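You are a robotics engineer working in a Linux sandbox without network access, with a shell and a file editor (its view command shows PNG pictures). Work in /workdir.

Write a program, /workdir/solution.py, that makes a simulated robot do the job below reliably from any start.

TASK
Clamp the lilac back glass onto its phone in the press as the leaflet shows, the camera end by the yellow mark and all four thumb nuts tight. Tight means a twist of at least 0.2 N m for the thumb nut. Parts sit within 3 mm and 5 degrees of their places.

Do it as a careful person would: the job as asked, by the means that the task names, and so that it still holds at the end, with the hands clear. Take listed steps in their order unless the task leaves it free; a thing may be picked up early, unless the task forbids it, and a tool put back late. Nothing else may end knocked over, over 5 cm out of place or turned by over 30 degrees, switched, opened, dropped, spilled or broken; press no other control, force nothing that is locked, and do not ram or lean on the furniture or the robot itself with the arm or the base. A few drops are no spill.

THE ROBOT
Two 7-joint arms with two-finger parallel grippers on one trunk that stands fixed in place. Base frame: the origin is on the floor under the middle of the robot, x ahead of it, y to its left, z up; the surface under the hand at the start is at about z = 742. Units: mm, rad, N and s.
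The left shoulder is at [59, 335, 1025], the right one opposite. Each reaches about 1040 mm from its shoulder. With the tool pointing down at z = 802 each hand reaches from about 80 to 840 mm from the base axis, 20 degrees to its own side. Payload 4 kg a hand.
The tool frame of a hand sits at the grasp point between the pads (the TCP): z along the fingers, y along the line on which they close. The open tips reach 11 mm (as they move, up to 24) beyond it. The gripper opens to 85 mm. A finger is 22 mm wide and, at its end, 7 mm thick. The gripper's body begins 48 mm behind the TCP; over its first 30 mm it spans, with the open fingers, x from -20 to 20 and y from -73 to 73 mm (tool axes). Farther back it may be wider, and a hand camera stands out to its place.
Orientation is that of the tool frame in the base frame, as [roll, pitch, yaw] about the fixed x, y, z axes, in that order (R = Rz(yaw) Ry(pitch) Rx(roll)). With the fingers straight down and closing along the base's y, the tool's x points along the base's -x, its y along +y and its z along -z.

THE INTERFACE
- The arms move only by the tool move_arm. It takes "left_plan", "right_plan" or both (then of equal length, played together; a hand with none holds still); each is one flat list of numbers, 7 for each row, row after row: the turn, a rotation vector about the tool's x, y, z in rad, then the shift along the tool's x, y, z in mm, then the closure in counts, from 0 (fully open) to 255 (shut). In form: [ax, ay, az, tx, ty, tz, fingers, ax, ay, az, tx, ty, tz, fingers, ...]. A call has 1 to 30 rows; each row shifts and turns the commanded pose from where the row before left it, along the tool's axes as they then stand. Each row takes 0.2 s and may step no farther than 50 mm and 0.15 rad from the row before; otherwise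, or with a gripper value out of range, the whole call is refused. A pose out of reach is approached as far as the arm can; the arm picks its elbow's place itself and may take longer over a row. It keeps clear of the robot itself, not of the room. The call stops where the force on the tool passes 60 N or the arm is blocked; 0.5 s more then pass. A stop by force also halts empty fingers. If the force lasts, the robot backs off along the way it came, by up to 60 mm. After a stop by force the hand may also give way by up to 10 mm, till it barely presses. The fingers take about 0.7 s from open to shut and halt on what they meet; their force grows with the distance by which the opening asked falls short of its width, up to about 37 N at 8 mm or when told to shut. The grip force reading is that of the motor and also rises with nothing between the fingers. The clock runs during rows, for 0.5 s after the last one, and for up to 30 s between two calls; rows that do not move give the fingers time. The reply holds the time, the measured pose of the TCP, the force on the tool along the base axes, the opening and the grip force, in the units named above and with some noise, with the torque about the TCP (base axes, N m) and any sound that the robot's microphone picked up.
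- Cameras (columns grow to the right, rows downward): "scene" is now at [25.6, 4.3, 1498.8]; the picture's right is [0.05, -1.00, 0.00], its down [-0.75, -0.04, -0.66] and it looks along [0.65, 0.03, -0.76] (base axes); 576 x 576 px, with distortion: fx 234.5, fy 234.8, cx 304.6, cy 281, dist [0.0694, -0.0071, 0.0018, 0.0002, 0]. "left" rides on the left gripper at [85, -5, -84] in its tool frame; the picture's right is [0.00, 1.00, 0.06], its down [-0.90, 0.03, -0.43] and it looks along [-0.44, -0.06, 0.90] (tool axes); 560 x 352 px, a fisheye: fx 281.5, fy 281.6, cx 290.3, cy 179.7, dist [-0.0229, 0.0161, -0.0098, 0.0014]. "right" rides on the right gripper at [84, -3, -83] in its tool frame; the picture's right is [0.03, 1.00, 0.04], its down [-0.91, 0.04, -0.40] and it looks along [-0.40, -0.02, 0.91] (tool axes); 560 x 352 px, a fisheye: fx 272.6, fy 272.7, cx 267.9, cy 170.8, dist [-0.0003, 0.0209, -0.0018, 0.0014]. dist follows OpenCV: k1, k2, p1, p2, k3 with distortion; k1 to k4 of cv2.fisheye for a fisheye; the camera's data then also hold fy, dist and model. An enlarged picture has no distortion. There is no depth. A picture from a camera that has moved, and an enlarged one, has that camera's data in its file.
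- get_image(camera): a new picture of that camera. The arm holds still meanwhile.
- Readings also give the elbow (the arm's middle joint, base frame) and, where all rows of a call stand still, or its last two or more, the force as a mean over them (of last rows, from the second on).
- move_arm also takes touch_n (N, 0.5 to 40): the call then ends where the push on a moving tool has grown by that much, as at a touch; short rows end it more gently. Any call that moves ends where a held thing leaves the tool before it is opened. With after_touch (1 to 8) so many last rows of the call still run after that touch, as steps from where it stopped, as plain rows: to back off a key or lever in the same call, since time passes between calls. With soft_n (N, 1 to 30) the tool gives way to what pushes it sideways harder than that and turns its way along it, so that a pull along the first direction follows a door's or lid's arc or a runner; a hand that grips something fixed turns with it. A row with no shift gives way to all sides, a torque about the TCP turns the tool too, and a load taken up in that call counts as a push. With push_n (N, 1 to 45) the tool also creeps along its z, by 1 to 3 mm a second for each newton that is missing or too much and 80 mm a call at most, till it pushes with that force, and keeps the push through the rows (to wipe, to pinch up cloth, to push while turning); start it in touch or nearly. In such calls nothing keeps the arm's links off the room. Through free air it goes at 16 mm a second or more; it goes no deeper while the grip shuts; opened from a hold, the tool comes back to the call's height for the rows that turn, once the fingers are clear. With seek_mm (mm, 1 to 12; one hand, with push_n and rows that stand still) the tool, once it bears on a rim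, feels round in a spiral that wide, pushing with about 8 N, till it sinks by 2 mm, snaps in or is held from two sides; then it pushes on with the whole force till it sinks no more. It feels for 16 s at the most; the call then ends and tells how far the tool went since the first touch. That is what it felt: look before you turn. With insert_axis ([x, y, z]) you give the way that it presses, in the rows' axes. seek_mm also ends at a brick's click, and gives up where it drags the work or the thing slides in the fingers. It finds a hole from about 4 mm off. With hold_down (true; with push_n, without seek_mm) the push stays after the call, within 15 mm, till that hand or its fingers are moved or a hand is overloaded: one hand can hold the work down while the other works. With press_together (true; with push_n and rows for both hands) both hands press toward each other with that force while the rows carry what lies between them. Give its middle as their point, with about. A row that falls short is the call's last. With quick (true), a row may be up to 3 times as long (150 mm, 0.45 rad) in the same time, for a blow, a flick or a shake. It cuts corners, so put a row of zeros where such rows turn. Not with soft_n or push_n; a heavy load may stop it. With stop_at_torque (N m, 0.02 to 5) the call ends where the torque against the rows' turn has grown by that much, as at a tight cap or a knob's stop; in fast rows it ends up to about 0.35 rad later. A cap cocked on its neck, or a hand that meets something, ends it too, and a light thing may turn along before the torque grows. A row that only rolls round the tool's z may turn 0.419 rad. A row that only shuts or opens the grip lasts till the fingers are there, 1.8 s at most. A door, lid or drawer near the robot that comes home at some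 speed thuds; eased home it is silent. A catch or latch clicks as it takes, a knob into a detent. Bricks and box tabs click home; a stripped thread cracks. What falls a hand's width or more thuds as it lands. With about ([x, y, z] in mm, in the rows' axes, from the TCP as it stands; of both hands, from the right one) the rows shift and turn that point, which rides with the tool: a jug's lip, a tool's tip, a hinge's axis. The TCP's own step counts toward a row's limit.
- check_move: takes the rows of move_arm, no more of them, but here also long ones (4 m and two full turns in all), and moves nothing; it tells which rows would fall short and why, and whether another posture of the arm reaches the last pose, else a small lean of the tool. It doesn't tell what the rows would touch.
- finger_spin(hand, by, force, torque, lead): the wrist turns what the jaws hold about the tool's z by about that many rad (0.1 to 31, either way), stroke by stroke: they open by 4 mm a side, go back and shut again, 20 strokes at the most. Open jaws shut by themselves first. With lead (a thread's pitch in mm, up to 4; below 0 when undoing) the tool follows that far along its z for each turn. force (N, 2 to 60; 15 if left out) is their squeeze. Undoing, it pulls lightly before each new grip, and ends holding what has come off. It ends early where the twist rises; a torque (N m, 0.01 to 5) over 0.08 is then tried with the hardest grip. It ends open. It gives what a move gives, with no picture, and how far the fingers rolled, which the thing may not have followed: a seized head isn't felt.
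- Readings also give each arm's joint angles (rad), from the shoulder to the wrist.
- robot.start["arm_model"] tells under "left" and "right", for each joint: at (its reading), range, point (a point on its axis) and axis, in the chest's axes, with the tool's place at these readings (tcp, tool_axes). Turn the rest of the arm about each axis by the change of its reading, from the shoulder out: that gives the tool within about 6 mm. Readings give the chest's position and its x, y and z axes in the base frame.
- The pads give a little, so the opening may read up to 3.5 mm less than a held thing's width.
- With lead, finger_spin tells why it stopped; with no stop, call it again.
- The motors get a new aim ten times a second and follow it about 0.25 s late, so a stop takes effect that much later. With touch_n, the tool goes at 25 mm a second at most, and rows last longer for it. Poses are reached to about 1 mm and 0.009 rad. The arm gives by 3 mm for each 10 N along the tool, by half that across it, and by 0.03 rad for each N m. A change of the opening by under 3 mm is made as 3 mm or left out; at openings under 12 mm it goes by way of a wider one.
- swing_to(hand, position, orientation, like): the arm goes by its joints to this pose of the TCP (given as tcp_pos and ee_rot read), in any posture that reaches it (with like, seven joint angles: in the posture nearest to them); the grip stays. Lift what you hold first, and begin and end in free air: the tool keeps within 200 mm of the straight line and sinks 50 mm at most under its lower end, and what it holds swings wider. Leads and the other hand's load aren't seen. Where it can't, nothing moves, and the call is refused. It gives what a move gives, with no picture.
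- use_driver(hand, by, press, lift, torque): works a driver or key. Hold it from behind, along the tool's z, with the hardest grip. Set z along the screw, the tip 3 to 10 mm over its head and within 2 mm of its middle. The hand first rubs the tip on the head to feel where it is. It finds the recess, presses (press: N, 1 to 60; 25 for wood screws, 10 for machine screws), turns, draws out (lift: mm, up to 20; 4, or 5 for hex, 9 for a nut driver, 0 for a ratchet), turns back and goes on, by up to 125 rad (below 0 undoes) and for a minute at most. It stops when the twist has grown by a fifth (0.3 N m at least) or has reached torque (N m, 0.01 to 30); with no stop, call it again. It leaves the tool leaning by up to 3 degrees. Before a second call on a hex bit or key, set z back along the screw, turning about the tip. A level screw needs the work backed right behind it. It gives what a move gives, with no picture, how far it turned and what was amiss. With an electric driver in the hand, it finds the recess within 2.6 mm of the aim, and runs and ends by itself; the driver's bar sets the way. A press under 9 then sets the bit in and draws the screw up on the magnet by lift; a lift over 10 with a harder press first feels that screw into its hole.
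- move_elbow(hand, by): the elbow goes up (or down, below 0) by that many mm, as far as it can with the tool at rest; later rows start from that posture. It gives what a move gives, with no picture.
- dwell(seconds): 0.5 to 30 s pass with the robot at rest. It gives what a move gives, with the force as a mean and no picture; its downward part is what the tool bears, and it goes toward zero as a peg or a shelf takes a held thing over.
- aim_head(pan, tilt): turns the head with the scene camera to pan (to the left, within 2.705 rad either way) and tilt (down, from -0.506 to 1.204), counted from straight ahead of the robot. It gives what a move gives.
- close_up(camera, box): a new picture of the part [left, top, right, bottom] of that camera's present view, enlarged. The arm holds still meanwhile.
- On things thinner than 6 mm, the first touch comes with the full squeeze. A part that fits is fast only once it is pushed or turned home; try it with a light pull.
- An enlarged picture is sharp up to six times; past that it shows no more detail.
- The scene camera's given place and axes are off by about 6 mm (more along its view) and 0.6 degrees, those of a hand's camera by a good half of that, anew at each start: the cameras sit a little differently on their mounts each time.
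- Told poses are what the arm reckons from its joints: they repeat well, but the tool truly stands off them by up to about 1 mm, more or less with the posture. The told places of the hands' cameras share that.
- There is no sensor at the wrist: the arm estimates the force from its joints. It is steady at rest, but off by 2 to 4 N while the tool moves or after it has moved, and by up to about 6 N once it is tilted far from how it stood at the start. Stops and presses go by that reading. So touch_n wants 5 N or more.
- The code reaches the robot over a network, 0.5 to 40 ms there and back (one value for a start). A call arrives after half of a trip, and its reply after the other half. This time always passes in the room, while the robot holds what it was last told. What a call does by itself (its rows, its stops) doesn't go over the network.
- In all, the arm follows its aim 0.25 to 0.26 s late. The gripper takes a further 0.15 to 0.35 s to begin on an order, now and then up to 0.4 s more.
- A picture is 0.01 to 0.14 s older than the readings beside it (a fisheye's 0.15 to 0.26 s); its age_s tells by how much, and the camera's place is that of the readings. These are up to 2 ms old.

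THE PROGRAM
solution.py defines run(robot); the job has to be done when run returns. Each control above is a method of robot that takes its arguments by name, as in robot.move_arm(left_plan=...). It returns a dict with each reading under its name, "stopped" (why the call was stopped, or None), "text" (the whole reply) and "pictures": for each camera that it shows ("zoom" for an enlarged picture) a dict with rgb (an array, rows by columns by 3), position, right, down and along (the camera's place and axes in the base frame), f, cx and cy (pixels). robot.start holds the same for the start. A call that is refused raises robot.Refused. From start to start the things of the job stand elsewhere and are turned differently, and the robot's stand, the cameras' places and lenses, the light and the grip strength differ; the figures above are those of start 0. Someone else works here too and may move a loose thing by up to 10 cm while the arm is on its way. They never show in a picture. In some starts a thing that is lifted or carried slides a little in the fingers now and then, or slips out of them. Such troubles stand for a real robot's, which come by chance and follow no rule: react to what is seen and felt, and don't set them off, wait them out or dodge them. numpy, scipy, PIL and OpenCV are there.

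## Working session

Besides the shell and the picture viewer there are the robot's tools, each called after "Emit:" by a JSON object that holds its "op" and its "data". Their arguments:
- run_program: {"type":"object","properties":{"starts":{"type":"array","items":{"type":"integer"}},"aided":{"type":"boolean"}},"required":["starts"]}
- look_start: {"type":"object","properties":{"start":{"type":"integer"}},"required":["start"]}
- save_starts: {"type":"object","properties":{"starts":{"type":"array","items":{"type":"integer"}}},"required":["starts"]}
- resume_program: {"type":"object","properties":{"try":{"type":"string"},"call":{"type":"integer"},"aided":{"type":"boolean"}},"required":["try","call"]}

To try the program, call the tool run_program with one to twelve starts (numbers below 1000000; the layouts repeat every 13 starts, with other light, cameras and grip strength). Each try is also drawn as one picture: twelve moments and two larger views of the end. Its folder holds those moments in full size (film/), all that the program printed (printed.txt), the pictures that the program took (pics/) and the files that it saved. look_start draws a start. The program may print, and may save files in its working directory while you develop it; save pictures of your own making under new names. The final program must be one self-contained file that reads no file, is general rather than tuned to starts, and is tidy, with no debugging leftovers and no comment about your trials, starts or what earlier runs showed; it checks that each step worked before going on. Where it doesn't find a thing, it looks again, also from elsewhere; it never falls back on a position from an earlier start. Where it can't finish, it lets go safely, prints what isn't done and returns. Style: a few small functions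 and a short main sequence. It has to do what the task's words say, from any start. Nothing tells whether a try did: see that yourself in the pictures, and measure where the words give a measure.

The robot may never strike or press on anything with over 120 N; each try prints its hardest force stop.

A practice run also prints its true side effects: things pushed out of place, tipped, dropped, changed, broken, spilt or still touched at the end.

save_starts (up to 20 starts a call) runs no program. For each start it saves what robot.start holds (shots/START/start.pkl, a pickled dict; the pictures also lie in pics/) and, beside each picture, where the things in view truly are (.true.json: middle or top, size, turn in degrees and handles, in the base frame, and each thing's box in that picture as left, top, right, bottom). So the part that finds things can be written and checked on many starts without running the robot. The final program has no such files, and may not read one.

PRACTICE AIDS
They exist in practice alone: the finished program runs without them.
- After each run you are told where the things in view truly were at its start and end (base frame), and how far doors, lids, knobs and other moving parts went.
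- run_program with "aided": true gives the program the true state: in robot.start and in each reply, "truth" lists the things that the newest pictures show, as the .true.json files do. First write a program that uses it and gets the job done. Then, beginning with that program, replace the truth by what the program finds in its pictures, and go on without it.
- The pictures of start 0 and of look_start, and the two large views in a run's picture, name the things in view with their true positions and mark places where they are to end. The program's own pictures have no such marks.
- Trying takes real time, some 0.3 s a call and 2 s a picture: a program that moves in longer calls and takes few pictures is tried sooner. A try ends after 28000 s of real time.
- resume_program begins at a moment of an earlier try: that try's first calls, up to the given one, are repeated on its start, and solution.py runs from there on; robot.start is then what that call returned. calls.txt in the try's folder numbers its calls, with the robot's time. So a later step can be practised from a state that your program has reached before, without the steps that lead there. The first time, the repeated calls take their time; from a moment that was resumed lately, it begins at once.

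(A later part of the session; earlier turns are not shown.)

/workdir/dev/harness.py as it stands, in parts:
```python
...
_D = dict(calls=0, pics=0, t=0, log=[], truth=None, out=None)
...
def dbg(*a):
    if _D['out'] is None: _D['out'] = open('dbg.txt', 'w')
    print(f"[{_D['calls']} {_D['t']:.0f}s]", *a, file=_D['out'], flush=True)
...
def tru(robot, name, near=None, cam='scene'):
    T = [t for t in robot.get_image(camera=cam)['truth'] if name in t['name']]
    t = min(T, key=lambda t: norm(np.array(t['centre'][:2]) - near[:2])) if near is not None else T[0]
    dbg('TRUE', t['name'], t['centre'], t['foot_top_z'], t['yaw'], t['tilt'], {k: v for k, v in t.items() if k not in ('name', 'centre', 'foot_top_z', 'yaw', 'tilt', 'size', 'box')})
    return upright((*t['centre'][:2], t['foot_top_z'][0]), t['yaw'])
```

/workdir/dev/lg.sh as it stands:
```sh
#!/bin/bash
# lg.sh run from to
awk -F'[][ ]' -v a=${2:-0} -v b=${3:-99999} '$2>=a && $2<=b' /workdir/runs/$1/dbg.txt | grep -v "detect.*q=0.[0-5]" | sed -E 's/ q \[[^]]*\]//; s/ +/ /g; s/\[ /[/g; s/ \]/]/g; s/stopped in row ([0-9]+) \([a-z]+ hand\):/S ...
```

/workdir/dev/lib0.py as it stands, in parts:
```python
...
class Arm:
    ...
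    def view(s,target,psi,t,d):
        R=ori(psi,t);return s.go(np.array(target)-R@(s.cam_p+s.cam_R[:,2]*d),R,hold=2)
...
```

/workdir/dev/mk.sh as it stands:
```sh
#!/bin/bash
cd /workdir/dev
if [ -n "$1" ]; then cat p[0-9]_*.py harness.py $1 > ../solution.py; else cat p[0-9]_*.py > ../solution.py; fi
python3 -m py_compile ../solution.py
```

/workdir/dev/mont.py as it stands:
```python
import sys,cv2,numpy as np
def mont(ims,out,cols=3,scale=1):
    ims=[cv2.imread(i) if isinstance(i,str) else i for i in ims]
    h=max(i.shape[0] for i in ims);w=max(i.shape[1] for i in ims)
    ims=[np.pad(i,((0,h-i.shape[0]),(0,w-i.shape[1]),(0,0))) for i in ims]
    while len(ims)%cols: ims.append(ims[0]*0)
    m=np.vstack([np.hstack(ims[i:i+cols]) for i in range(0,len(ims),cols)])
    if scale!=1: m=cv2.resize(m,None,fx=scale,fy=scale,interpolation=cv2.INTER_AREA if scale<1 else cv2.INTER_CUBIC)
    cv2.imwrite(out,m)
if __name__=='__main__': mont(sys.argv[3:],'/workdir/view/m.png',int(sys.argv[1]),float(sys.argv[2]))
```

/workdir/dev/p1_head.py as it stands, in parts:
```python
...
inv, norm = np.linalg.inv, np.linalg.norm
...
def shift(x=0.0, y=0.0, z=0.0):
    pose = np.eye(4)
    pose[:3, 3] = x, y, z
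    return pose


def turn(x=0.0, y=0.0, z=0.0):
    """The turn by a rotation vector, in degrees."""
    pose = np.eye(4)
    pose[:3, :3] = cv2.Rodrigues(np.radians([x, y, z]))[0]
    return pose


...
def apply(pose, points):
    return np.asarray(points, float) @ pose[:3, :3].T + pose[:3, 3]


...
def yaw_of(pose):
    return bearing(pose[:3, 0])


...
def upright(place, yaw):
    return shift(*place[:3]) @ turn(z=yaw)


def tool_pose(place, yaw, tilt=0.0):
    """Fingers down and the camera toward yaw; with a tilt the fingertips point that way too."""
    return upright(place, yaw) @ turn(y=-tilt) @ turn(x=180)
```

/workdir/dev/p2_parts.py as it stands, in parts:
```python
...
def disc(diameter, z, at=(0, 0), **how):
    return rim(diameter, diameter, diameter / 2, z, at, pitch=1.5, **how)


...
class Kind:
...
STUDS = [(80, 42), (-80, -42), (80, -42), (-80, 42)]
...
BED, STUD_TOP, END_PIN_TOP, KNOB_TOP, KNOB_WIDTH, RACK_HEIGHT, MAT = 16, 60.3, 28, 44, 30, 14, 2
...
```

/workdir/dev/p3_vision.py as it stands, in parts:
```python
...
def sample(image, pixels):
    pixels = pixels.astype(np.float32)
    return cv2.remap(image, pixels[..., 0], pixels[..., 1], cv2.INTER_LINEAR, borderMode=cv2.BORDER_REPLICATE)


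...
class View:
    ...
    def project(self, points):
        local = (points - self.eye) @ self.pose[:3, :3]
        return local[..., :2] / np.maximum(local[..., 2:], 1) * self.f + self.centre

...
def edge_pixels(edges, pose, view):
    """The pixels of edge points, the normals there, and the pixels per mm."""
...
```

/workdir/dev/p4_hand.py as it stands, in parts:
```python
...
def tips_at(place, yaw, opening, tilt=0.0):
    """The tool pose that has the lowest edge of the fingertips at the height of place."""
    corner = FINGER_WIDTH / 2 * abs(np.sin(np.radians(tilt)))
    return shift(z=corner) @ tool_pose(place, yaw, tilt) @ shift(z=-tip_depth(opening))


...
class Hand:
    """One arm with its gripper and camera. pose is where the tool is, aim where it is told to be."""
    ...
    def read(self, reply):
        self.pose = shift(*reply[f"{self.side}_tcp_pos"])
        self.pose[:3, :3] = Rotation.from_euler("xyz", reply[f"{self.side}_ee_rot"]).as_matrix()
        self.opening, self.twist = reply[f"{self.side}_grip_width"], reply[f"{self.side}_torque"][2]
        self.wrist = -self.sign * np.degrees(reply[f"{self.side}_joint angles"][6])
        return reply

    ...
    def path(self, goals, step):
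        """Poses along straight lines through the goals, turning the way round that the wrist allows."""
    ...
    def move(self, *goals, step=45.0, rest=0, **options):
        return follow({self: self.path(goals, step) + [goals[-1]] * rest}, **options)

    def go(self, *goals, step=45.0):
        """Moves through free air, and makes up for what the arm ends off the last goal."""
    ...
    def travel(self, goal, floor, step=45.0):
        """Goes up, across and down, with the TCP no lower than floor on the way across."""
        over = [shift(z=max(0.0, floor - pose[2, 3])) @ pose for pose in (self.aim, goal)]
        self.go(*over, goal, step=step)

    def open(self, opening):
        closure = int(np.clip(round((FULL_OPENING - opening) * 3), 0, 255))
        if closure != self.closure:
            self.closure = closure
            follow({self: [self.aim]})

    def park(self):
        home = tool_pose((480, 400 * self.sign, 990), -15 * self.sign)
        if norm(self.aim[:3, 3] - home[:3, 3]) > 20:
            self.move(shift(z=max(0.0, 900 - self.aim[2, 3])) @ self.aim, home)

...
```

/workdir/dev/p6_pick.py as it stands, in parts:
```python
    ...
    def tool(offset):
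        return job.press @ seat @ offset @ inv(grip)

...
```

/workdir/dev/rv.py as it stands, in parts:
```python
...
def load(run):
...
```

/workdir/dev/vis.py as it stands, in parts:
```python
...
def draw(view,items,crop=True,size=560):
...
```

```bash
cd /workdir; dev/lg.sh 014_start0 13 99 330; python3 dev/mont.py 4 0.6 runs/014_start0/pics/*zoom.png
```

```text
[13 17s] r [604.2 -122.8 771.5] [-179.8 -0.1 -0.1] w 26.9 36.3 F [0.0,0.7,1.3] Tz 0.07 
[13 17s] stud [620.2 -24.1 804.7]
[14 19s] r [620.3 -24.1 836.3] [-179.8 -0.1 -0.1] w 26.9 36.4 F [-0.9,1.2,0.2] Tz 0.03 
[15 19s] TRUE thumb nut [620.0,-24.0,816.0] [809.0,823.0] -88.0 0 {}
[16 22s] r [620.4 -24.7 829.7] [-179.8 -0.1 -0.1] w 26.9 35.9 F [0.1,0.8,1.0] Tz 0.01 t7 STOP13 touch
[17 22s] TRUE thumb nut [620.0,-24.0,810.0] [803.0,817.0] -85.0 0 {}
[18 82s] . fing r [619.9 -24.6 828.] [-179.8 0.1 0.1] w 40.8 0.0 F [0.7,-1.6,1.8] Tz -0.12 {'hand': 'right','by': 12.56,'force': 15,'lead': 1} fingers rolled: 12.566 strokes: 6
[19 82s] TRUE thumb nut [620.0,-24.0,808.0] [801.0,815.0] -85.0 0 {}
[21 141s] . fing r [619.2 -24.3 826.7] [-180. 0.6 0.2] w 40.8 0.2 F [0.5,0.0,-0.2] Tz -0.15 {'hand': 'right','by': 12.56,'force': 15,'lead': 1} fingers rolled: 12.566 strokes: 6
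[22 141s] TRUE thumb nut [620.0,-24.0,806.0] [799.0,813.0] -83.0 0 {}
[24 188s] . fing r [619.6 -24.7 826.2] [-179.5 -0.2 52.] w 40.5 0.1 F [0.1,-0.3,0.2] Tz 0.1 {'hand': 'right','by': 12.56,'force': 15,'lead': 1} fingers rolled: 5.358 strokes: 6 stopped: it turns too hard,or the strokes slip,at about 0.60 N m
[25 188s] TRUE thumb nut [620.0,-24.0,805.0] [798.0,812.0] 22.0 0 {}
[27 189s] r [619.5 -24.5 885.7] [-179.5 -0.2 52.] w 40.5 0.0 F [-0.6,-1.3,1.5] Tz 0.19 
[28 192s] r [481.1 -400.7 988.8] [-179.9 0.1 14.9] w 40.5 0.0 F [0.9,0.8,1.6] Tz 0.01 
[29 193s] l [407.9 212.7 1090.5] [-179.9 0.1 180.] w 72.4 0.0 F [-0.7,-1.4,2.2] Tz 0.06 
[30 200s] l [742.7 292.8 868.9] [-179.9 0.2 67.1] w 72.4 0.1 F [0.6,-2.9,0.2] Tz -0.04 
[31 201s] l [753.1 295.9 791.] [-179.9 0.2 75.1] w 72.4 0.0 F [-1.0,0.2,0.5] Tz 0.02 
[32 202s] l [754.1 295.1 790.4] [-179.9 0.2 75.1] w 72.4 0.1 F [-1.8,-0.3,-0.6] Tz 0.14 
[33 203s] l [753.4 295.1 775.9] [-179.9 0.2 75.1] w 72.4 0.1 F [-1.5,-2.9,0.5] Tz -0.04 
[34 205s] l [754.4 295.1 776.] [-179.9 0.2 75.1] w 58.1 32.5 F [-1.7,-1.5,0.5] Tz 0.04 
[35 208s] l [480.3 199.5 765.7] [-180. -0.1 75.2] w 58.1 32.2 F [-1.4,0.9,-1.8] Tz 0.11 
[36 209s] l [480.1 199.8 765.4] [-180. -0.1 75.2] w 66.0 0.2 F [-1.0,0.0,-1.6] Tz 0.01 
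[37 210s] l [479.9 200.4 782.1] [179.9 -0.1 75.2] w 65.6 0.1 F [0.6,-2.8,0.7] Tz -0.2 
[38 210s] TRUE lilac back glass [479.0,200.0,743.0] [742.0,743.0] 76.0 0 {}
[39 211s] l [479.8 200.3 781.8] [-180. -0.1 75.2] w 61.9 0.0 F [0.4,-2.9,0.6] Tz -0.13 
[40 212s] l [479.4 199.9 768.5] [179.9 -0.1 76.1] w 61.5 0.0 F [0.0,-1.6,-0.7] Tz 0.33 
[41 215s] l [479.5 199.7 761.3] [179.9 -0.1 76.1] w 61.9 0.5 F [-1.8,0.4,0.8] Tz 0.18 t6 STOP12 touch
[42 216s] l [478.3 200.5 762.3] [-179.6 0. 76.1] w 61.9 0.0 F [-0.7,-0.3,1.2] Tz 0.04 
[43 217s] l [479.8 199.1 764.6] [-179.9 0.1 76.] w 50.0 0.5 F [-0.4,-2.5,2.7] Tz -0.11 
[44 218s] l [478.7 200.6 782.6] [-179.9 0.1 76.1] w 50.0 0.1 F [-2.4,0.3,-0.9] Tz -0.32 
[45 218s] TRUE lilac back glass [476.0,201.0,743.0] [742.0,743.0] 76.0 0 {}
[46 220s] l [478.7 200.6 782.6] [-179.9 0.1 76.1] w 66.0 0.2 F [-2.5,0.5,-1.0] Tz -0.3 
[47 220s] l [478.7 200.6 782.5] [-179.9 0.1 76.1] w 66.0 0.1 F [-2.3,0.6,-0.9] Tz -0.3 
[48 220s] TRUE lilac back glass [476.0,201.0,743.0] [742.0,743.0] 76.0 0 {}
[49 222s] l [478.7 200.6 782.5] [-179.9 0.1 76.1] w 61.9 0.2 F [-2.4,0.5,-0.9] Tz -0.3 
[50 222s] l [476.1 201.2 768.5] [-179.9 0.1 76.1] w 61.9 0.0 F [-1.9,-1.3,-1.4] Tz 0.0 
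[51 225s] l [475.4 200.8 761.2] [180. 0.1 76.1] w 61.5 0.0 F [-0.7,-1.8,0.9] Tz 0.04 t6 STOP11 touch
[52 226s] l [476.7 201. 761.5] [-179.9 0.1 76.1] w 61.9 0.5 F [0.3,-1.6,-0.7] Tz 0.15 
[53 227s] l [477.7 200.5 764.6] [179.9 0.1 76.1] w 50.0 0.9 F [-1.1,-2.2,5.5] Tz -0.06 
[54 228s] l [476. 200.7 781.5] [180. 0.1 76.1] w 50.0 0.0 F [-1.0,-1.9,-2.1] Tz -0.25 
[55 228s] TRUE lilac back glass [474.0,202.0,743.0] [742.0,743.0] 76.0 0 {}
[56 229s] l [476.2 201. 781.6] [180. 0.1 76.1] w 66.0 0.0 F [-2.0,-1.8,-2.1] Tz -0.21 
[57 230s] l [476.1 201.1 781.5] [180. 0.1 76.1] w 66.0 0.0 F [-2.0,-2.0,-2.1] Tz -0.22 
[58 230s] TRUE lilac back glass [474.0,202.0,743.0] [742.0,743.0] 76.0 0 {}
[59 231s] l [476.2 201.1 781.5] [180. 0.1 76.1] w 61.9 0.2 F [-2.0,-1.7,-2.1] Tz -0.21 
[60 232s] l [473.9 202.3 768.3] [-179.9 0.1 76.] w 61.9 0.1 F [-1.2,-2.5,-0.3] Tz -0.02 
[61 235s] l [473.8 201.9 761.1] [180. 0.1 76.1] w 61.9 0.2 F [-1.5,-1.0,1.5] Tz 0.24 t6 STOP11 touch
[62 236s] l [474.3 201.8 761.] [180. 0.1 76.1] w 61.9 0.3 F [-1.9,-1.6,3.0] Tz 0.12 
[63 237s] l [476.3 201.6 765.] [180. 0. 76.] w 48.3 4.3 F [-1.8,-2.3,9.5] Tz -0.31 
[64 239s] l [474.5 202.6 779.8] [-179.9 0. 76.] w 50.3 0.1 F [-3.2,-0.1,0.8] Tz -0.41 
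[65 239s] TRUE lilac back glass [473.0,202.0,743.0] [742.0,743.0] 76.0 0 {}
[66 240s] l [474.4 202.6 779.7] [-179.9 0. 76.] w 66.3 0.1 F [-3.1,-0.1,0.6] Tz -0.42 
[67 241s] l [474.4 202.6 779.8] [-179.9 0. 76.] w 66.3 0.1 F [-3.3,-0.1,0.6] Tz -0.41 
```

View /workdir/view/m.png

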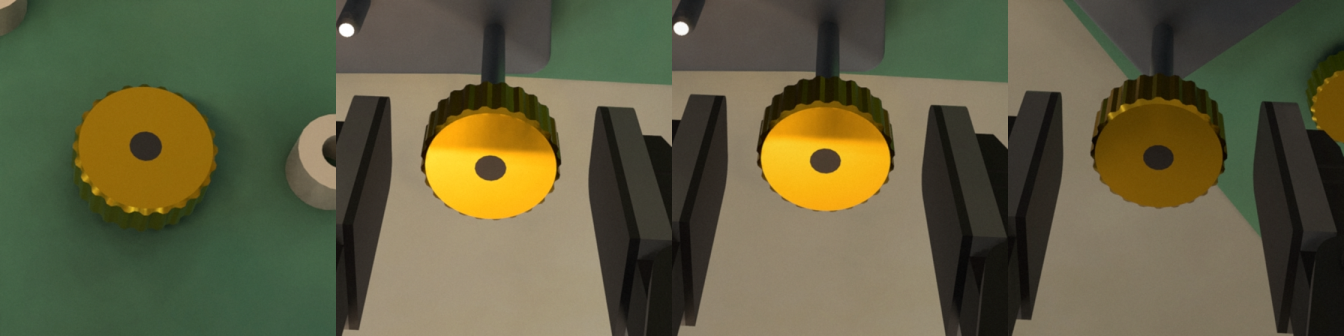

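```bash
cd /workdir/dev; cat > e7.py <<'EOF'
def dev(robot):
    L,R=[Hand(robot,s) for s in('left','right')]
    P=tru(robot,'press base');N=tru(robot,'thumb nut',np.array([604,-123]));G=tru(robot,'glass');G[2,3]+=.4;P[2,3]+=.4;N[2,3]+=.4
    R.go(tool_pose(N[:3,3]+[0,0,110],0))
    g=tips_at(N[:3,3]+[0,0,3],0,26);R.open(36);R.go(shift(z=20)@g);R.move(g,step=5);R.open(18)
    stud=apply(P,(80,-42,STUD_TOP));dbg('stud',stud)
    R.move(shift(z=90)@g)
    for off in (3,2):
        s=tips_at(stud+[off,0,3],0,26);R.go(shift(z=4)@s)
        R.move(shift(z=-8)@s,step=1,touch_n=7);tru(robot,'thumb nut',stud,'right')
        R.move(shift(z=4)@s,step=1,touch_n=7);tru(robot,'thumb nut',stud,'right')
    s=tips_at(stud+[0,2.5,3],0,26);R.go(shift(z=4)@s);R.move(shift(z=-8)@s,step=1,touch_n=7);tru(robot,'thumb nut',stud,'right')
    R.move(R.aim,rest=2,push_n=8,seek_mm=3.5);tru(robot,'thumb nut',stud,'right')
    R.open(36);tru(robot,'thumb nut',stud,'right')
    R.go(tips_at(stud+[0,0,1],0,26))
    R.read(robot.finger_spin(hand='right',by=31,force=15,lead=1,torque=0.3));tru(robot,'thumb nut',stud,'right')
    R.read(robot.finger_spin(hand='right',by=2,force=15,lead=1,torque=0.3));tru(robot,'thumb nut',stud,'right')
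    dbg({k:v for k,v in _D['last'].items() if k not in('pictures','truth','text')})
    r=R.read(robot.finger_spin(hand='right',by=2,force=15,torque=0.4));tru(robot,'thumb nut',stud,'right');dbg({k:v for k,v in r.items() if not k.startswith(('pictures','truth','text','left','right'))})
    R.aim=R.pose;R.closure=int((85.3-R.opening)*3);R.open(18)
    for i in range(4): R.move(R.aim@turn(z=2),rest=2)
    tru(robot,'thumb nut',stud,'right');R.open(40)
    R.move(shift(z=60)@R.aim);R.park();tru(robot,'press base')
    # glass
    g=tips_at(G[:3,3]-[0,0,2],yaw_of(G),58);L.open(72);L.travel(shift(z=15)@g,860);L.move(g,step=5);L.open(50)
    spot=np.array([480,200,742.4]);p=tips_at(spot,75,58);L.travel(shift(z=4)@p,830);L.open(66);L.move(shift(z=20)@p)
    G=tru(robot,'glass',None,'left');p=tips_at([*G[:2,3],743.4],yaw_of(G)-90,50);L.open(50);L.go(shift(z=8)@p)
    L.move(shift(z=-6)@p,step=1,touch_n=6)
    L.move(shift(-60,20)@L.aim@turn(z=40),step=5,push_n=6);tru(robot,'glass',None,'left')
    L.move(shift(-40,0,-1)@L.aim@turn(z=35),step=5);tru(robot,'glass',None,'left')
    L.move(shift(z=90)@L.aim);robot.get_image(camera='left')
EOF
./mk.sh e7.py
```

```text
(no output)
```

Emit:
{"op": "run_program", "data": {"starts": [0], "aided": true}}

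```text
start 0: the program ran to its end; ended at 188 s after 64 calls; force stops 0; side effects: none; picture: runs/015_start0/film.png
truly, at the start (base frame, mm): press base middle [658.0, 58.0, 774.0], turned -87.0 degrees; plain silicone pad middle [849.0, 109.0, 747.0], turned -103.0 degrees; freshly glued phone middle [666.0, 295.0, 763.0], turned 93.0 degrees; lilac back glass middle [754.0, 295.0, 759.0], turned 75.0 degrees; windowed silicone pad middle [852.0, 288.0, 761.0], turned 95.0 degrees; pressure plate middle [825.0, -114.0, 766.0], turned -79.0 degrees; end stop middle [646.0, 187.0, 752.0], turned -83.0 degrees; end stop middle [642.0, -199.0, 752.0], turned -131.0 degrees; nylon spacer middle [699.0, -105.0, 749.0], turned -90.0 degrees; nylon spacer middle [737.0, -137.0, 749.0], turned -109.0 degrees; nylon spacer middle [727.0, -215.0, 749.0], turned -104.0 degrees; nylon spacer middle [748.0, 180.0, 749.0], turned -91.0 degrees; thumb nut middle [604.0, -123.0, 751.0], turned -88.0 degrees; thumb nut middle [712.0, -181.0, 751.0], turned -116.0 degrees; thumb nut middle [612.0, -235.0, 751.0], turned -99.0 degrees; thumb nut middle [650.0, -76.0, 751.0], turned -123.0 degrees
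truly, at the end (base frame, mm): press base middle [657.0, 58.0, 774.0], turned -87.0 degrees; plain silicone pad middle [849.0, 109.0, 747.0], turned -103.0 degrees; freshly glued phone middle [666.0, 295.0, 763.0], turned 93.0 degrees; lilac back glass middle [381.0, 216.0, 743.0], turned 5.0 degrees; windowed silicone pad middle [852.0, 288.0, 761.0], turned 95.0 degrees; pressure plate middle [825.0, -114.0, 766.0], turned -79.0 degrees; end stop middle [646.0, 187.0, 752.0], turned -83.0 degrees; end stop middle [642.0, -199.0, 752.0], turned -131.0 degrees; nylon spacer middle [699.0, -105.0, 749.0], turned -90.0 degrees; nylon spacer middle [737.0, -137.0, 749.0], turned -109.0 degrees; nylon spacer middle [727.0, -215.0, 749.0], turned -104.0 degrees; nylon spacer middle [748.0, 180.0, 749.0], turned -91.0 degrees; thumb nut middle [619.0, -24.0, 807.0], turned -99.0 degrees; thumb nut middle [712.0, -181.0, 751.0], turned -116.0 degrees; thumb nut middle [612.0, -235.0, 751.0], turned -99.0 degrees; thumb nut middle [650.0, -76.0, 751.0], turned -123.0 degrees
real 179
```

```bash
cd /workdir; dev/lg.sh 015_start0 11 99 400 | grep -v "left_tcp_pos" | awk '!/^\[(4[3-9]|5[0-4]) /'
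```

```text
[11 16s] r [623.3 -23.8 832.2] [-179.9 0.1 0.1] w 26.9 36.1 F [-1.3,1.4,1.5] Tz 0.09 t7 STOP10 touch
[12 16s] TRUE thumb nut [623.0,-24.0,812.0] [805.0,819.0] -88.0 0 {}
[13 17s] r [622.7 -23.8 835.9] [-179.9 0.1 0.1] w 26.9 36.3 F [0.8,-0.4,-1.0] Tz -0.01 t7
[14 17s] TRUE thumb nut [623.0,-24.0,815.0] [808.0,822.0] -88.0 0 {}
[15 18s] r [621.9 -24.1 835.7] [-179.9 0. 0.1] w 26.9 36.2 F [-0.1,-0.5,-0.4] Tz -0.03 
[16 20s] r [622.4 -24. 832.] [-179.9 0.1 0.1] w 26.9 36.2 F [-0.3,1.5,1.1] Tz 0.02 t7 STOP9 touch
[17 20s] TRUE thumb nut [622.0,-24.0,812.0] [805.0,819.0] -88.0 0 {}
[18 22s] r [622. -24.3 835.7] [-179.9 0. 0.1] w 26.9 36.4 F [0.3,-1.5,-1.6] Tz -0.09 t7
[19 22s] TRUE thumb nut [622.0,-24.0,815.0] [808.0,822.0] -88.0 0 {}
[20 22s] r [620.4 -22.1 836.5] [179.7 -0.3 0.] w 26.9 35.8 F [-1.8,0.2,0.2] Tz -0.12 
[21 23s] r [620.3 -21.9 835.3] [179.8 -0.3 0.] w 26.9 36.2 F [-0.9,-0.5,0.1] Tz -0.02 
[22 25s] r [620.1 -22.1 832.2] [179.8 -0.3 0.] w 26.9 37.0 F [0.0,1.2,4.4] Tz -0.06 t7 STOP6 touch
[23 25s] TRUE thumb nut [620.0,-22.0,812.0] [804.0,819.0] -88.0 0 {}
[24 34s] r [621. -24. 830.6] [179.9 -0.2 -0.2] w 25.5 32.8 F [-0.4,-1.7,2.7] Tz -0.22 {'push_n': 8,'seek_mm': 3.5} the right tool went since the first touch: [0.7,-1.8,-1.6] STOP3 it sank and bears again,or is held from two sides; the commanded pose is now the measured one
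[25 34s] TRUE thumb nut [619.0,-24.0,810.0] [803.0,817.0] -72.0 0 {}
[26 35s] r [621. -24. 830.5] [179.9 -0.2 -0.2] w 36.0 0.0 F [-0.2,-1.6,2.3] Tz -0.22 
[27 35s] TRUE thumb nut [619.0,-24.0,810.0] [803.0,817.0] -72.0 0 {}
[28 36s] r [620. -24. 829.4] [179.9 -0.2 -0.2] w 36.0 0.1 F [-0.8,0.7,0.1] Tz -0.03 
[29 99s] . fing r [619.1 -24.2 827.] [179.7 0.2 -150.] w 38.8 0.1 F [-0.4,-0.3,0.3] Tz 0.13 {'hand': 'right','by': 31,'force': 15,'lead': 1,'torque': 0.3} fingers rolled: 15.184 strokes: 6
[30 99s] TRUE thumb nut [619.0,-24.0,807.0] [800.0,814.0] 138.0 0 {}
[31 121s] . fing r [619.7 -23.8 826.5] [180. 0.1 -144.] w 38.8 0.1 F [0.3,0.2,0.0] Tz -0.1 {'hand': 'right','by': 2,'force': 15,'lead': 1,'torque': 0.3} fingers rolled: 2.007 strokes: 2
[32 121s] TRUE thumb nut [619.0,-24.0,807.0] [800.0,814.0] 23.0 0 {}
[32 121s] {'stopped': None,'taken': ''}
[33 143s] . fing r [619.5 -23.9 826.8] [-179.8 0.2 -138.2] w 40.8 0.1 F [0.7,0.4,1.4] Tz -0.11 {'hand': 'right','by': 2,'force': 15,'torque': 0.4} fingers rolled: 2.007 strokes: 2
[34 143s] TRUE thumb nut [619.0,-24.0,807.0] [800.0,814.0] -91.0 0 {}
[34 143s] {'stopped': None,'t': 143.2,'chest position': [-0.1,0.1,1024.9],'chest axes': [[1.0,0.0,0.0],[0.0,1.0,0.0],[0.0,0.0,1.0]],'head pan,tilt': [0.052,0.857],'fingers rolled': 2.007,'strokes': 2}
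[35 144s] r [619.4 -23.9 826.9] [-179.8 0.2 -138.2] w 26.9 29.6 F [0.8,0.2,1.5] Tz -0.11 
[36 146s] r [619.4 -23.9 826.9] [-179.8 0.2 -139.9] w 26.9 29.7 F [-0.8,0.6,1.0] Tz -0.06 
[37 147s] r [619.4 -23.9 826.9] [-179.8 0.2 -142.] w 26.9 29.6 F [0.1,0.9,0.9] Tz 0.03 
[38 148s] r [619.4 -23.9 826.9] [-179.8 0.2 -143.8] w 26.9 29.7 F [-1.8,-0.1,1.0] Tz 0.03 
[39 149s] r [619.4 -23.9 826.8] [-179.8 0.2 -146.1] w 26.9 29.4 F [-1.0,-0.2,2.9] Tz 0.06 
[40 149s] TRUE thumb nut [619.0,-24.0,807.0] [800.0,814.0] -99.0 0 {}
[41 150s] r [619.4 -23.9 826.9] [-179.8 0.2 -146.1] w 39.4 0.0 F [-1.1,-0.2,2.7] Tz 0.04 
[42 151s] r [620.1 -24.8 887.4] [-179.8 0.2 -146.1] w 39.4 0.0 F [0.4,-1.2,-1.0] Tz -0.12 
[55 174s] TRUE lilac back glass [477.0,200.0,743.0] [742.0,743.0] 75.0 0 {}
[56 175s] l [480.2 199.4 782.] [-179.9 0.2 75.1] w 49.6 0.1 F [-1.0,-2.9,-1.7] Tz -0.38 
[57 178s] l [477.4 199.4 772.1] [-179.9 -0.1 -15.] w 49.6 0.0 F [-0.2,-1.4,-0.8] Tz -0.08 
[58 181s] l [477.4 199.6 764.8] [-180. -0.1 -15.] w 49.6 0.0 F [-2.0,-1.9,-0.3] Tz -0.1 t6 STOP13 touch
[59 184s] l [418.9 218.4 764.8] [-179.9 -0.5 -54.9] w 50.0 0.7 F [2.0,-3.4,4.7] Tz 0.01 {'push_n': 6}
[60 184s] TRUE lilac back glass [421.0,218.0,743.0] [742.0,743.0] 38.0 0 {}
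[61 187s] l [379.5 218. 764.3] [-179.6 -0.1 -89.7] w 50.3 2.3 F [2.8,0.2,7.3] Tz 0.06 
[62 187s] TRUE lilac back glass [382.0,216.0,743.0] [742.0,743.0] 5.0 0 {}
[63 188s] l [376.8 218.7 850.5] [-180. -0.1 -89.9] w 49.6 0.1 F [-3.2,-0.6,-0.9] Tz -0.04 
```

```bash
cd /workdir/dev; cat >> p3_vision.py <<'EOF'
def find_stud(view, top):
    """Where the top of a stud is, within 3.5 mm of the guess: the place at which its flat end, its
    shoulder and its two flanks stand out most."""
    flank = np.cross([0, 0, 1], view.eye - top)
    flanks = [[*(3 * side * flank / norm(flank) - [0, 0, drop]), *(side * flank / norm(flank)), 0, 0]
              for side in (1, -1) for drop in np.linspace(1, 5, 8)]
    pixels, normals, scale = edge_pixels(np.vstack([disc(4.1, 0), disc(4.1, 0), disc(6, -1), flanks]), shift(*top), view)
    places = top + np.mgrid[-3.5:3.6:0.1, -3.5:3.6:0.1, :1].reshape(3, -1).T
    at = pixels + (view.project(places) - view.project(top))[:, None]
    smooth, across = cv2.GaussianBlur(view.rgb, (0, 0), 1), 0.15 * scale[:, None] * normals
    steps = norm(sample(smooth, at + across) - sample(smooth, at - across), axis=2)
    return places[np.argmax((steps / (steps + 20)).sum(axis=1))]


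EOF
cat > /tmp/t.py <<'EOF'
import sys;sys.path.insert(0,'/workdir/dev')
from rv import *
views,fits=load('012_start0');ims=[]
P=upright((495.5,4.7,741.9),92.3)
for n in (21,27,33,39,25,37,43,31):
    v=views[n];S=apply(P,[(*s,STUD_TOP) for s in STUDS]);top=S[np.argmin(norm(S-v.tool[:3,3],axis=1))]
    p=find_stud(v,top);print(n,p-top)
    k=Kind('s',(6,6,1),0,None,None,np.vstack([disc(4.1,0),disc(6,-1),disc(12,-1)[::8]]));v.boxes=[]
    ims.append(draw(v,[(k,shift(*p))],size=330))
mont(ims,'/workdir/view/m.png',4)
EOF
python3 /tmp/t.py
```

```text
21 [0.4 0.  0. ]
27 [-0.6  0.7  0. ]
33 [-0.7  0.7  0. ]
39 [-0.6  0.   0. ]
25 [-2. -2.  0.]
37 [-1.3 -1.6  0. ]
43 [-2.5 -1.1  0. ]
31 [0.2 0.2 0. ]
```

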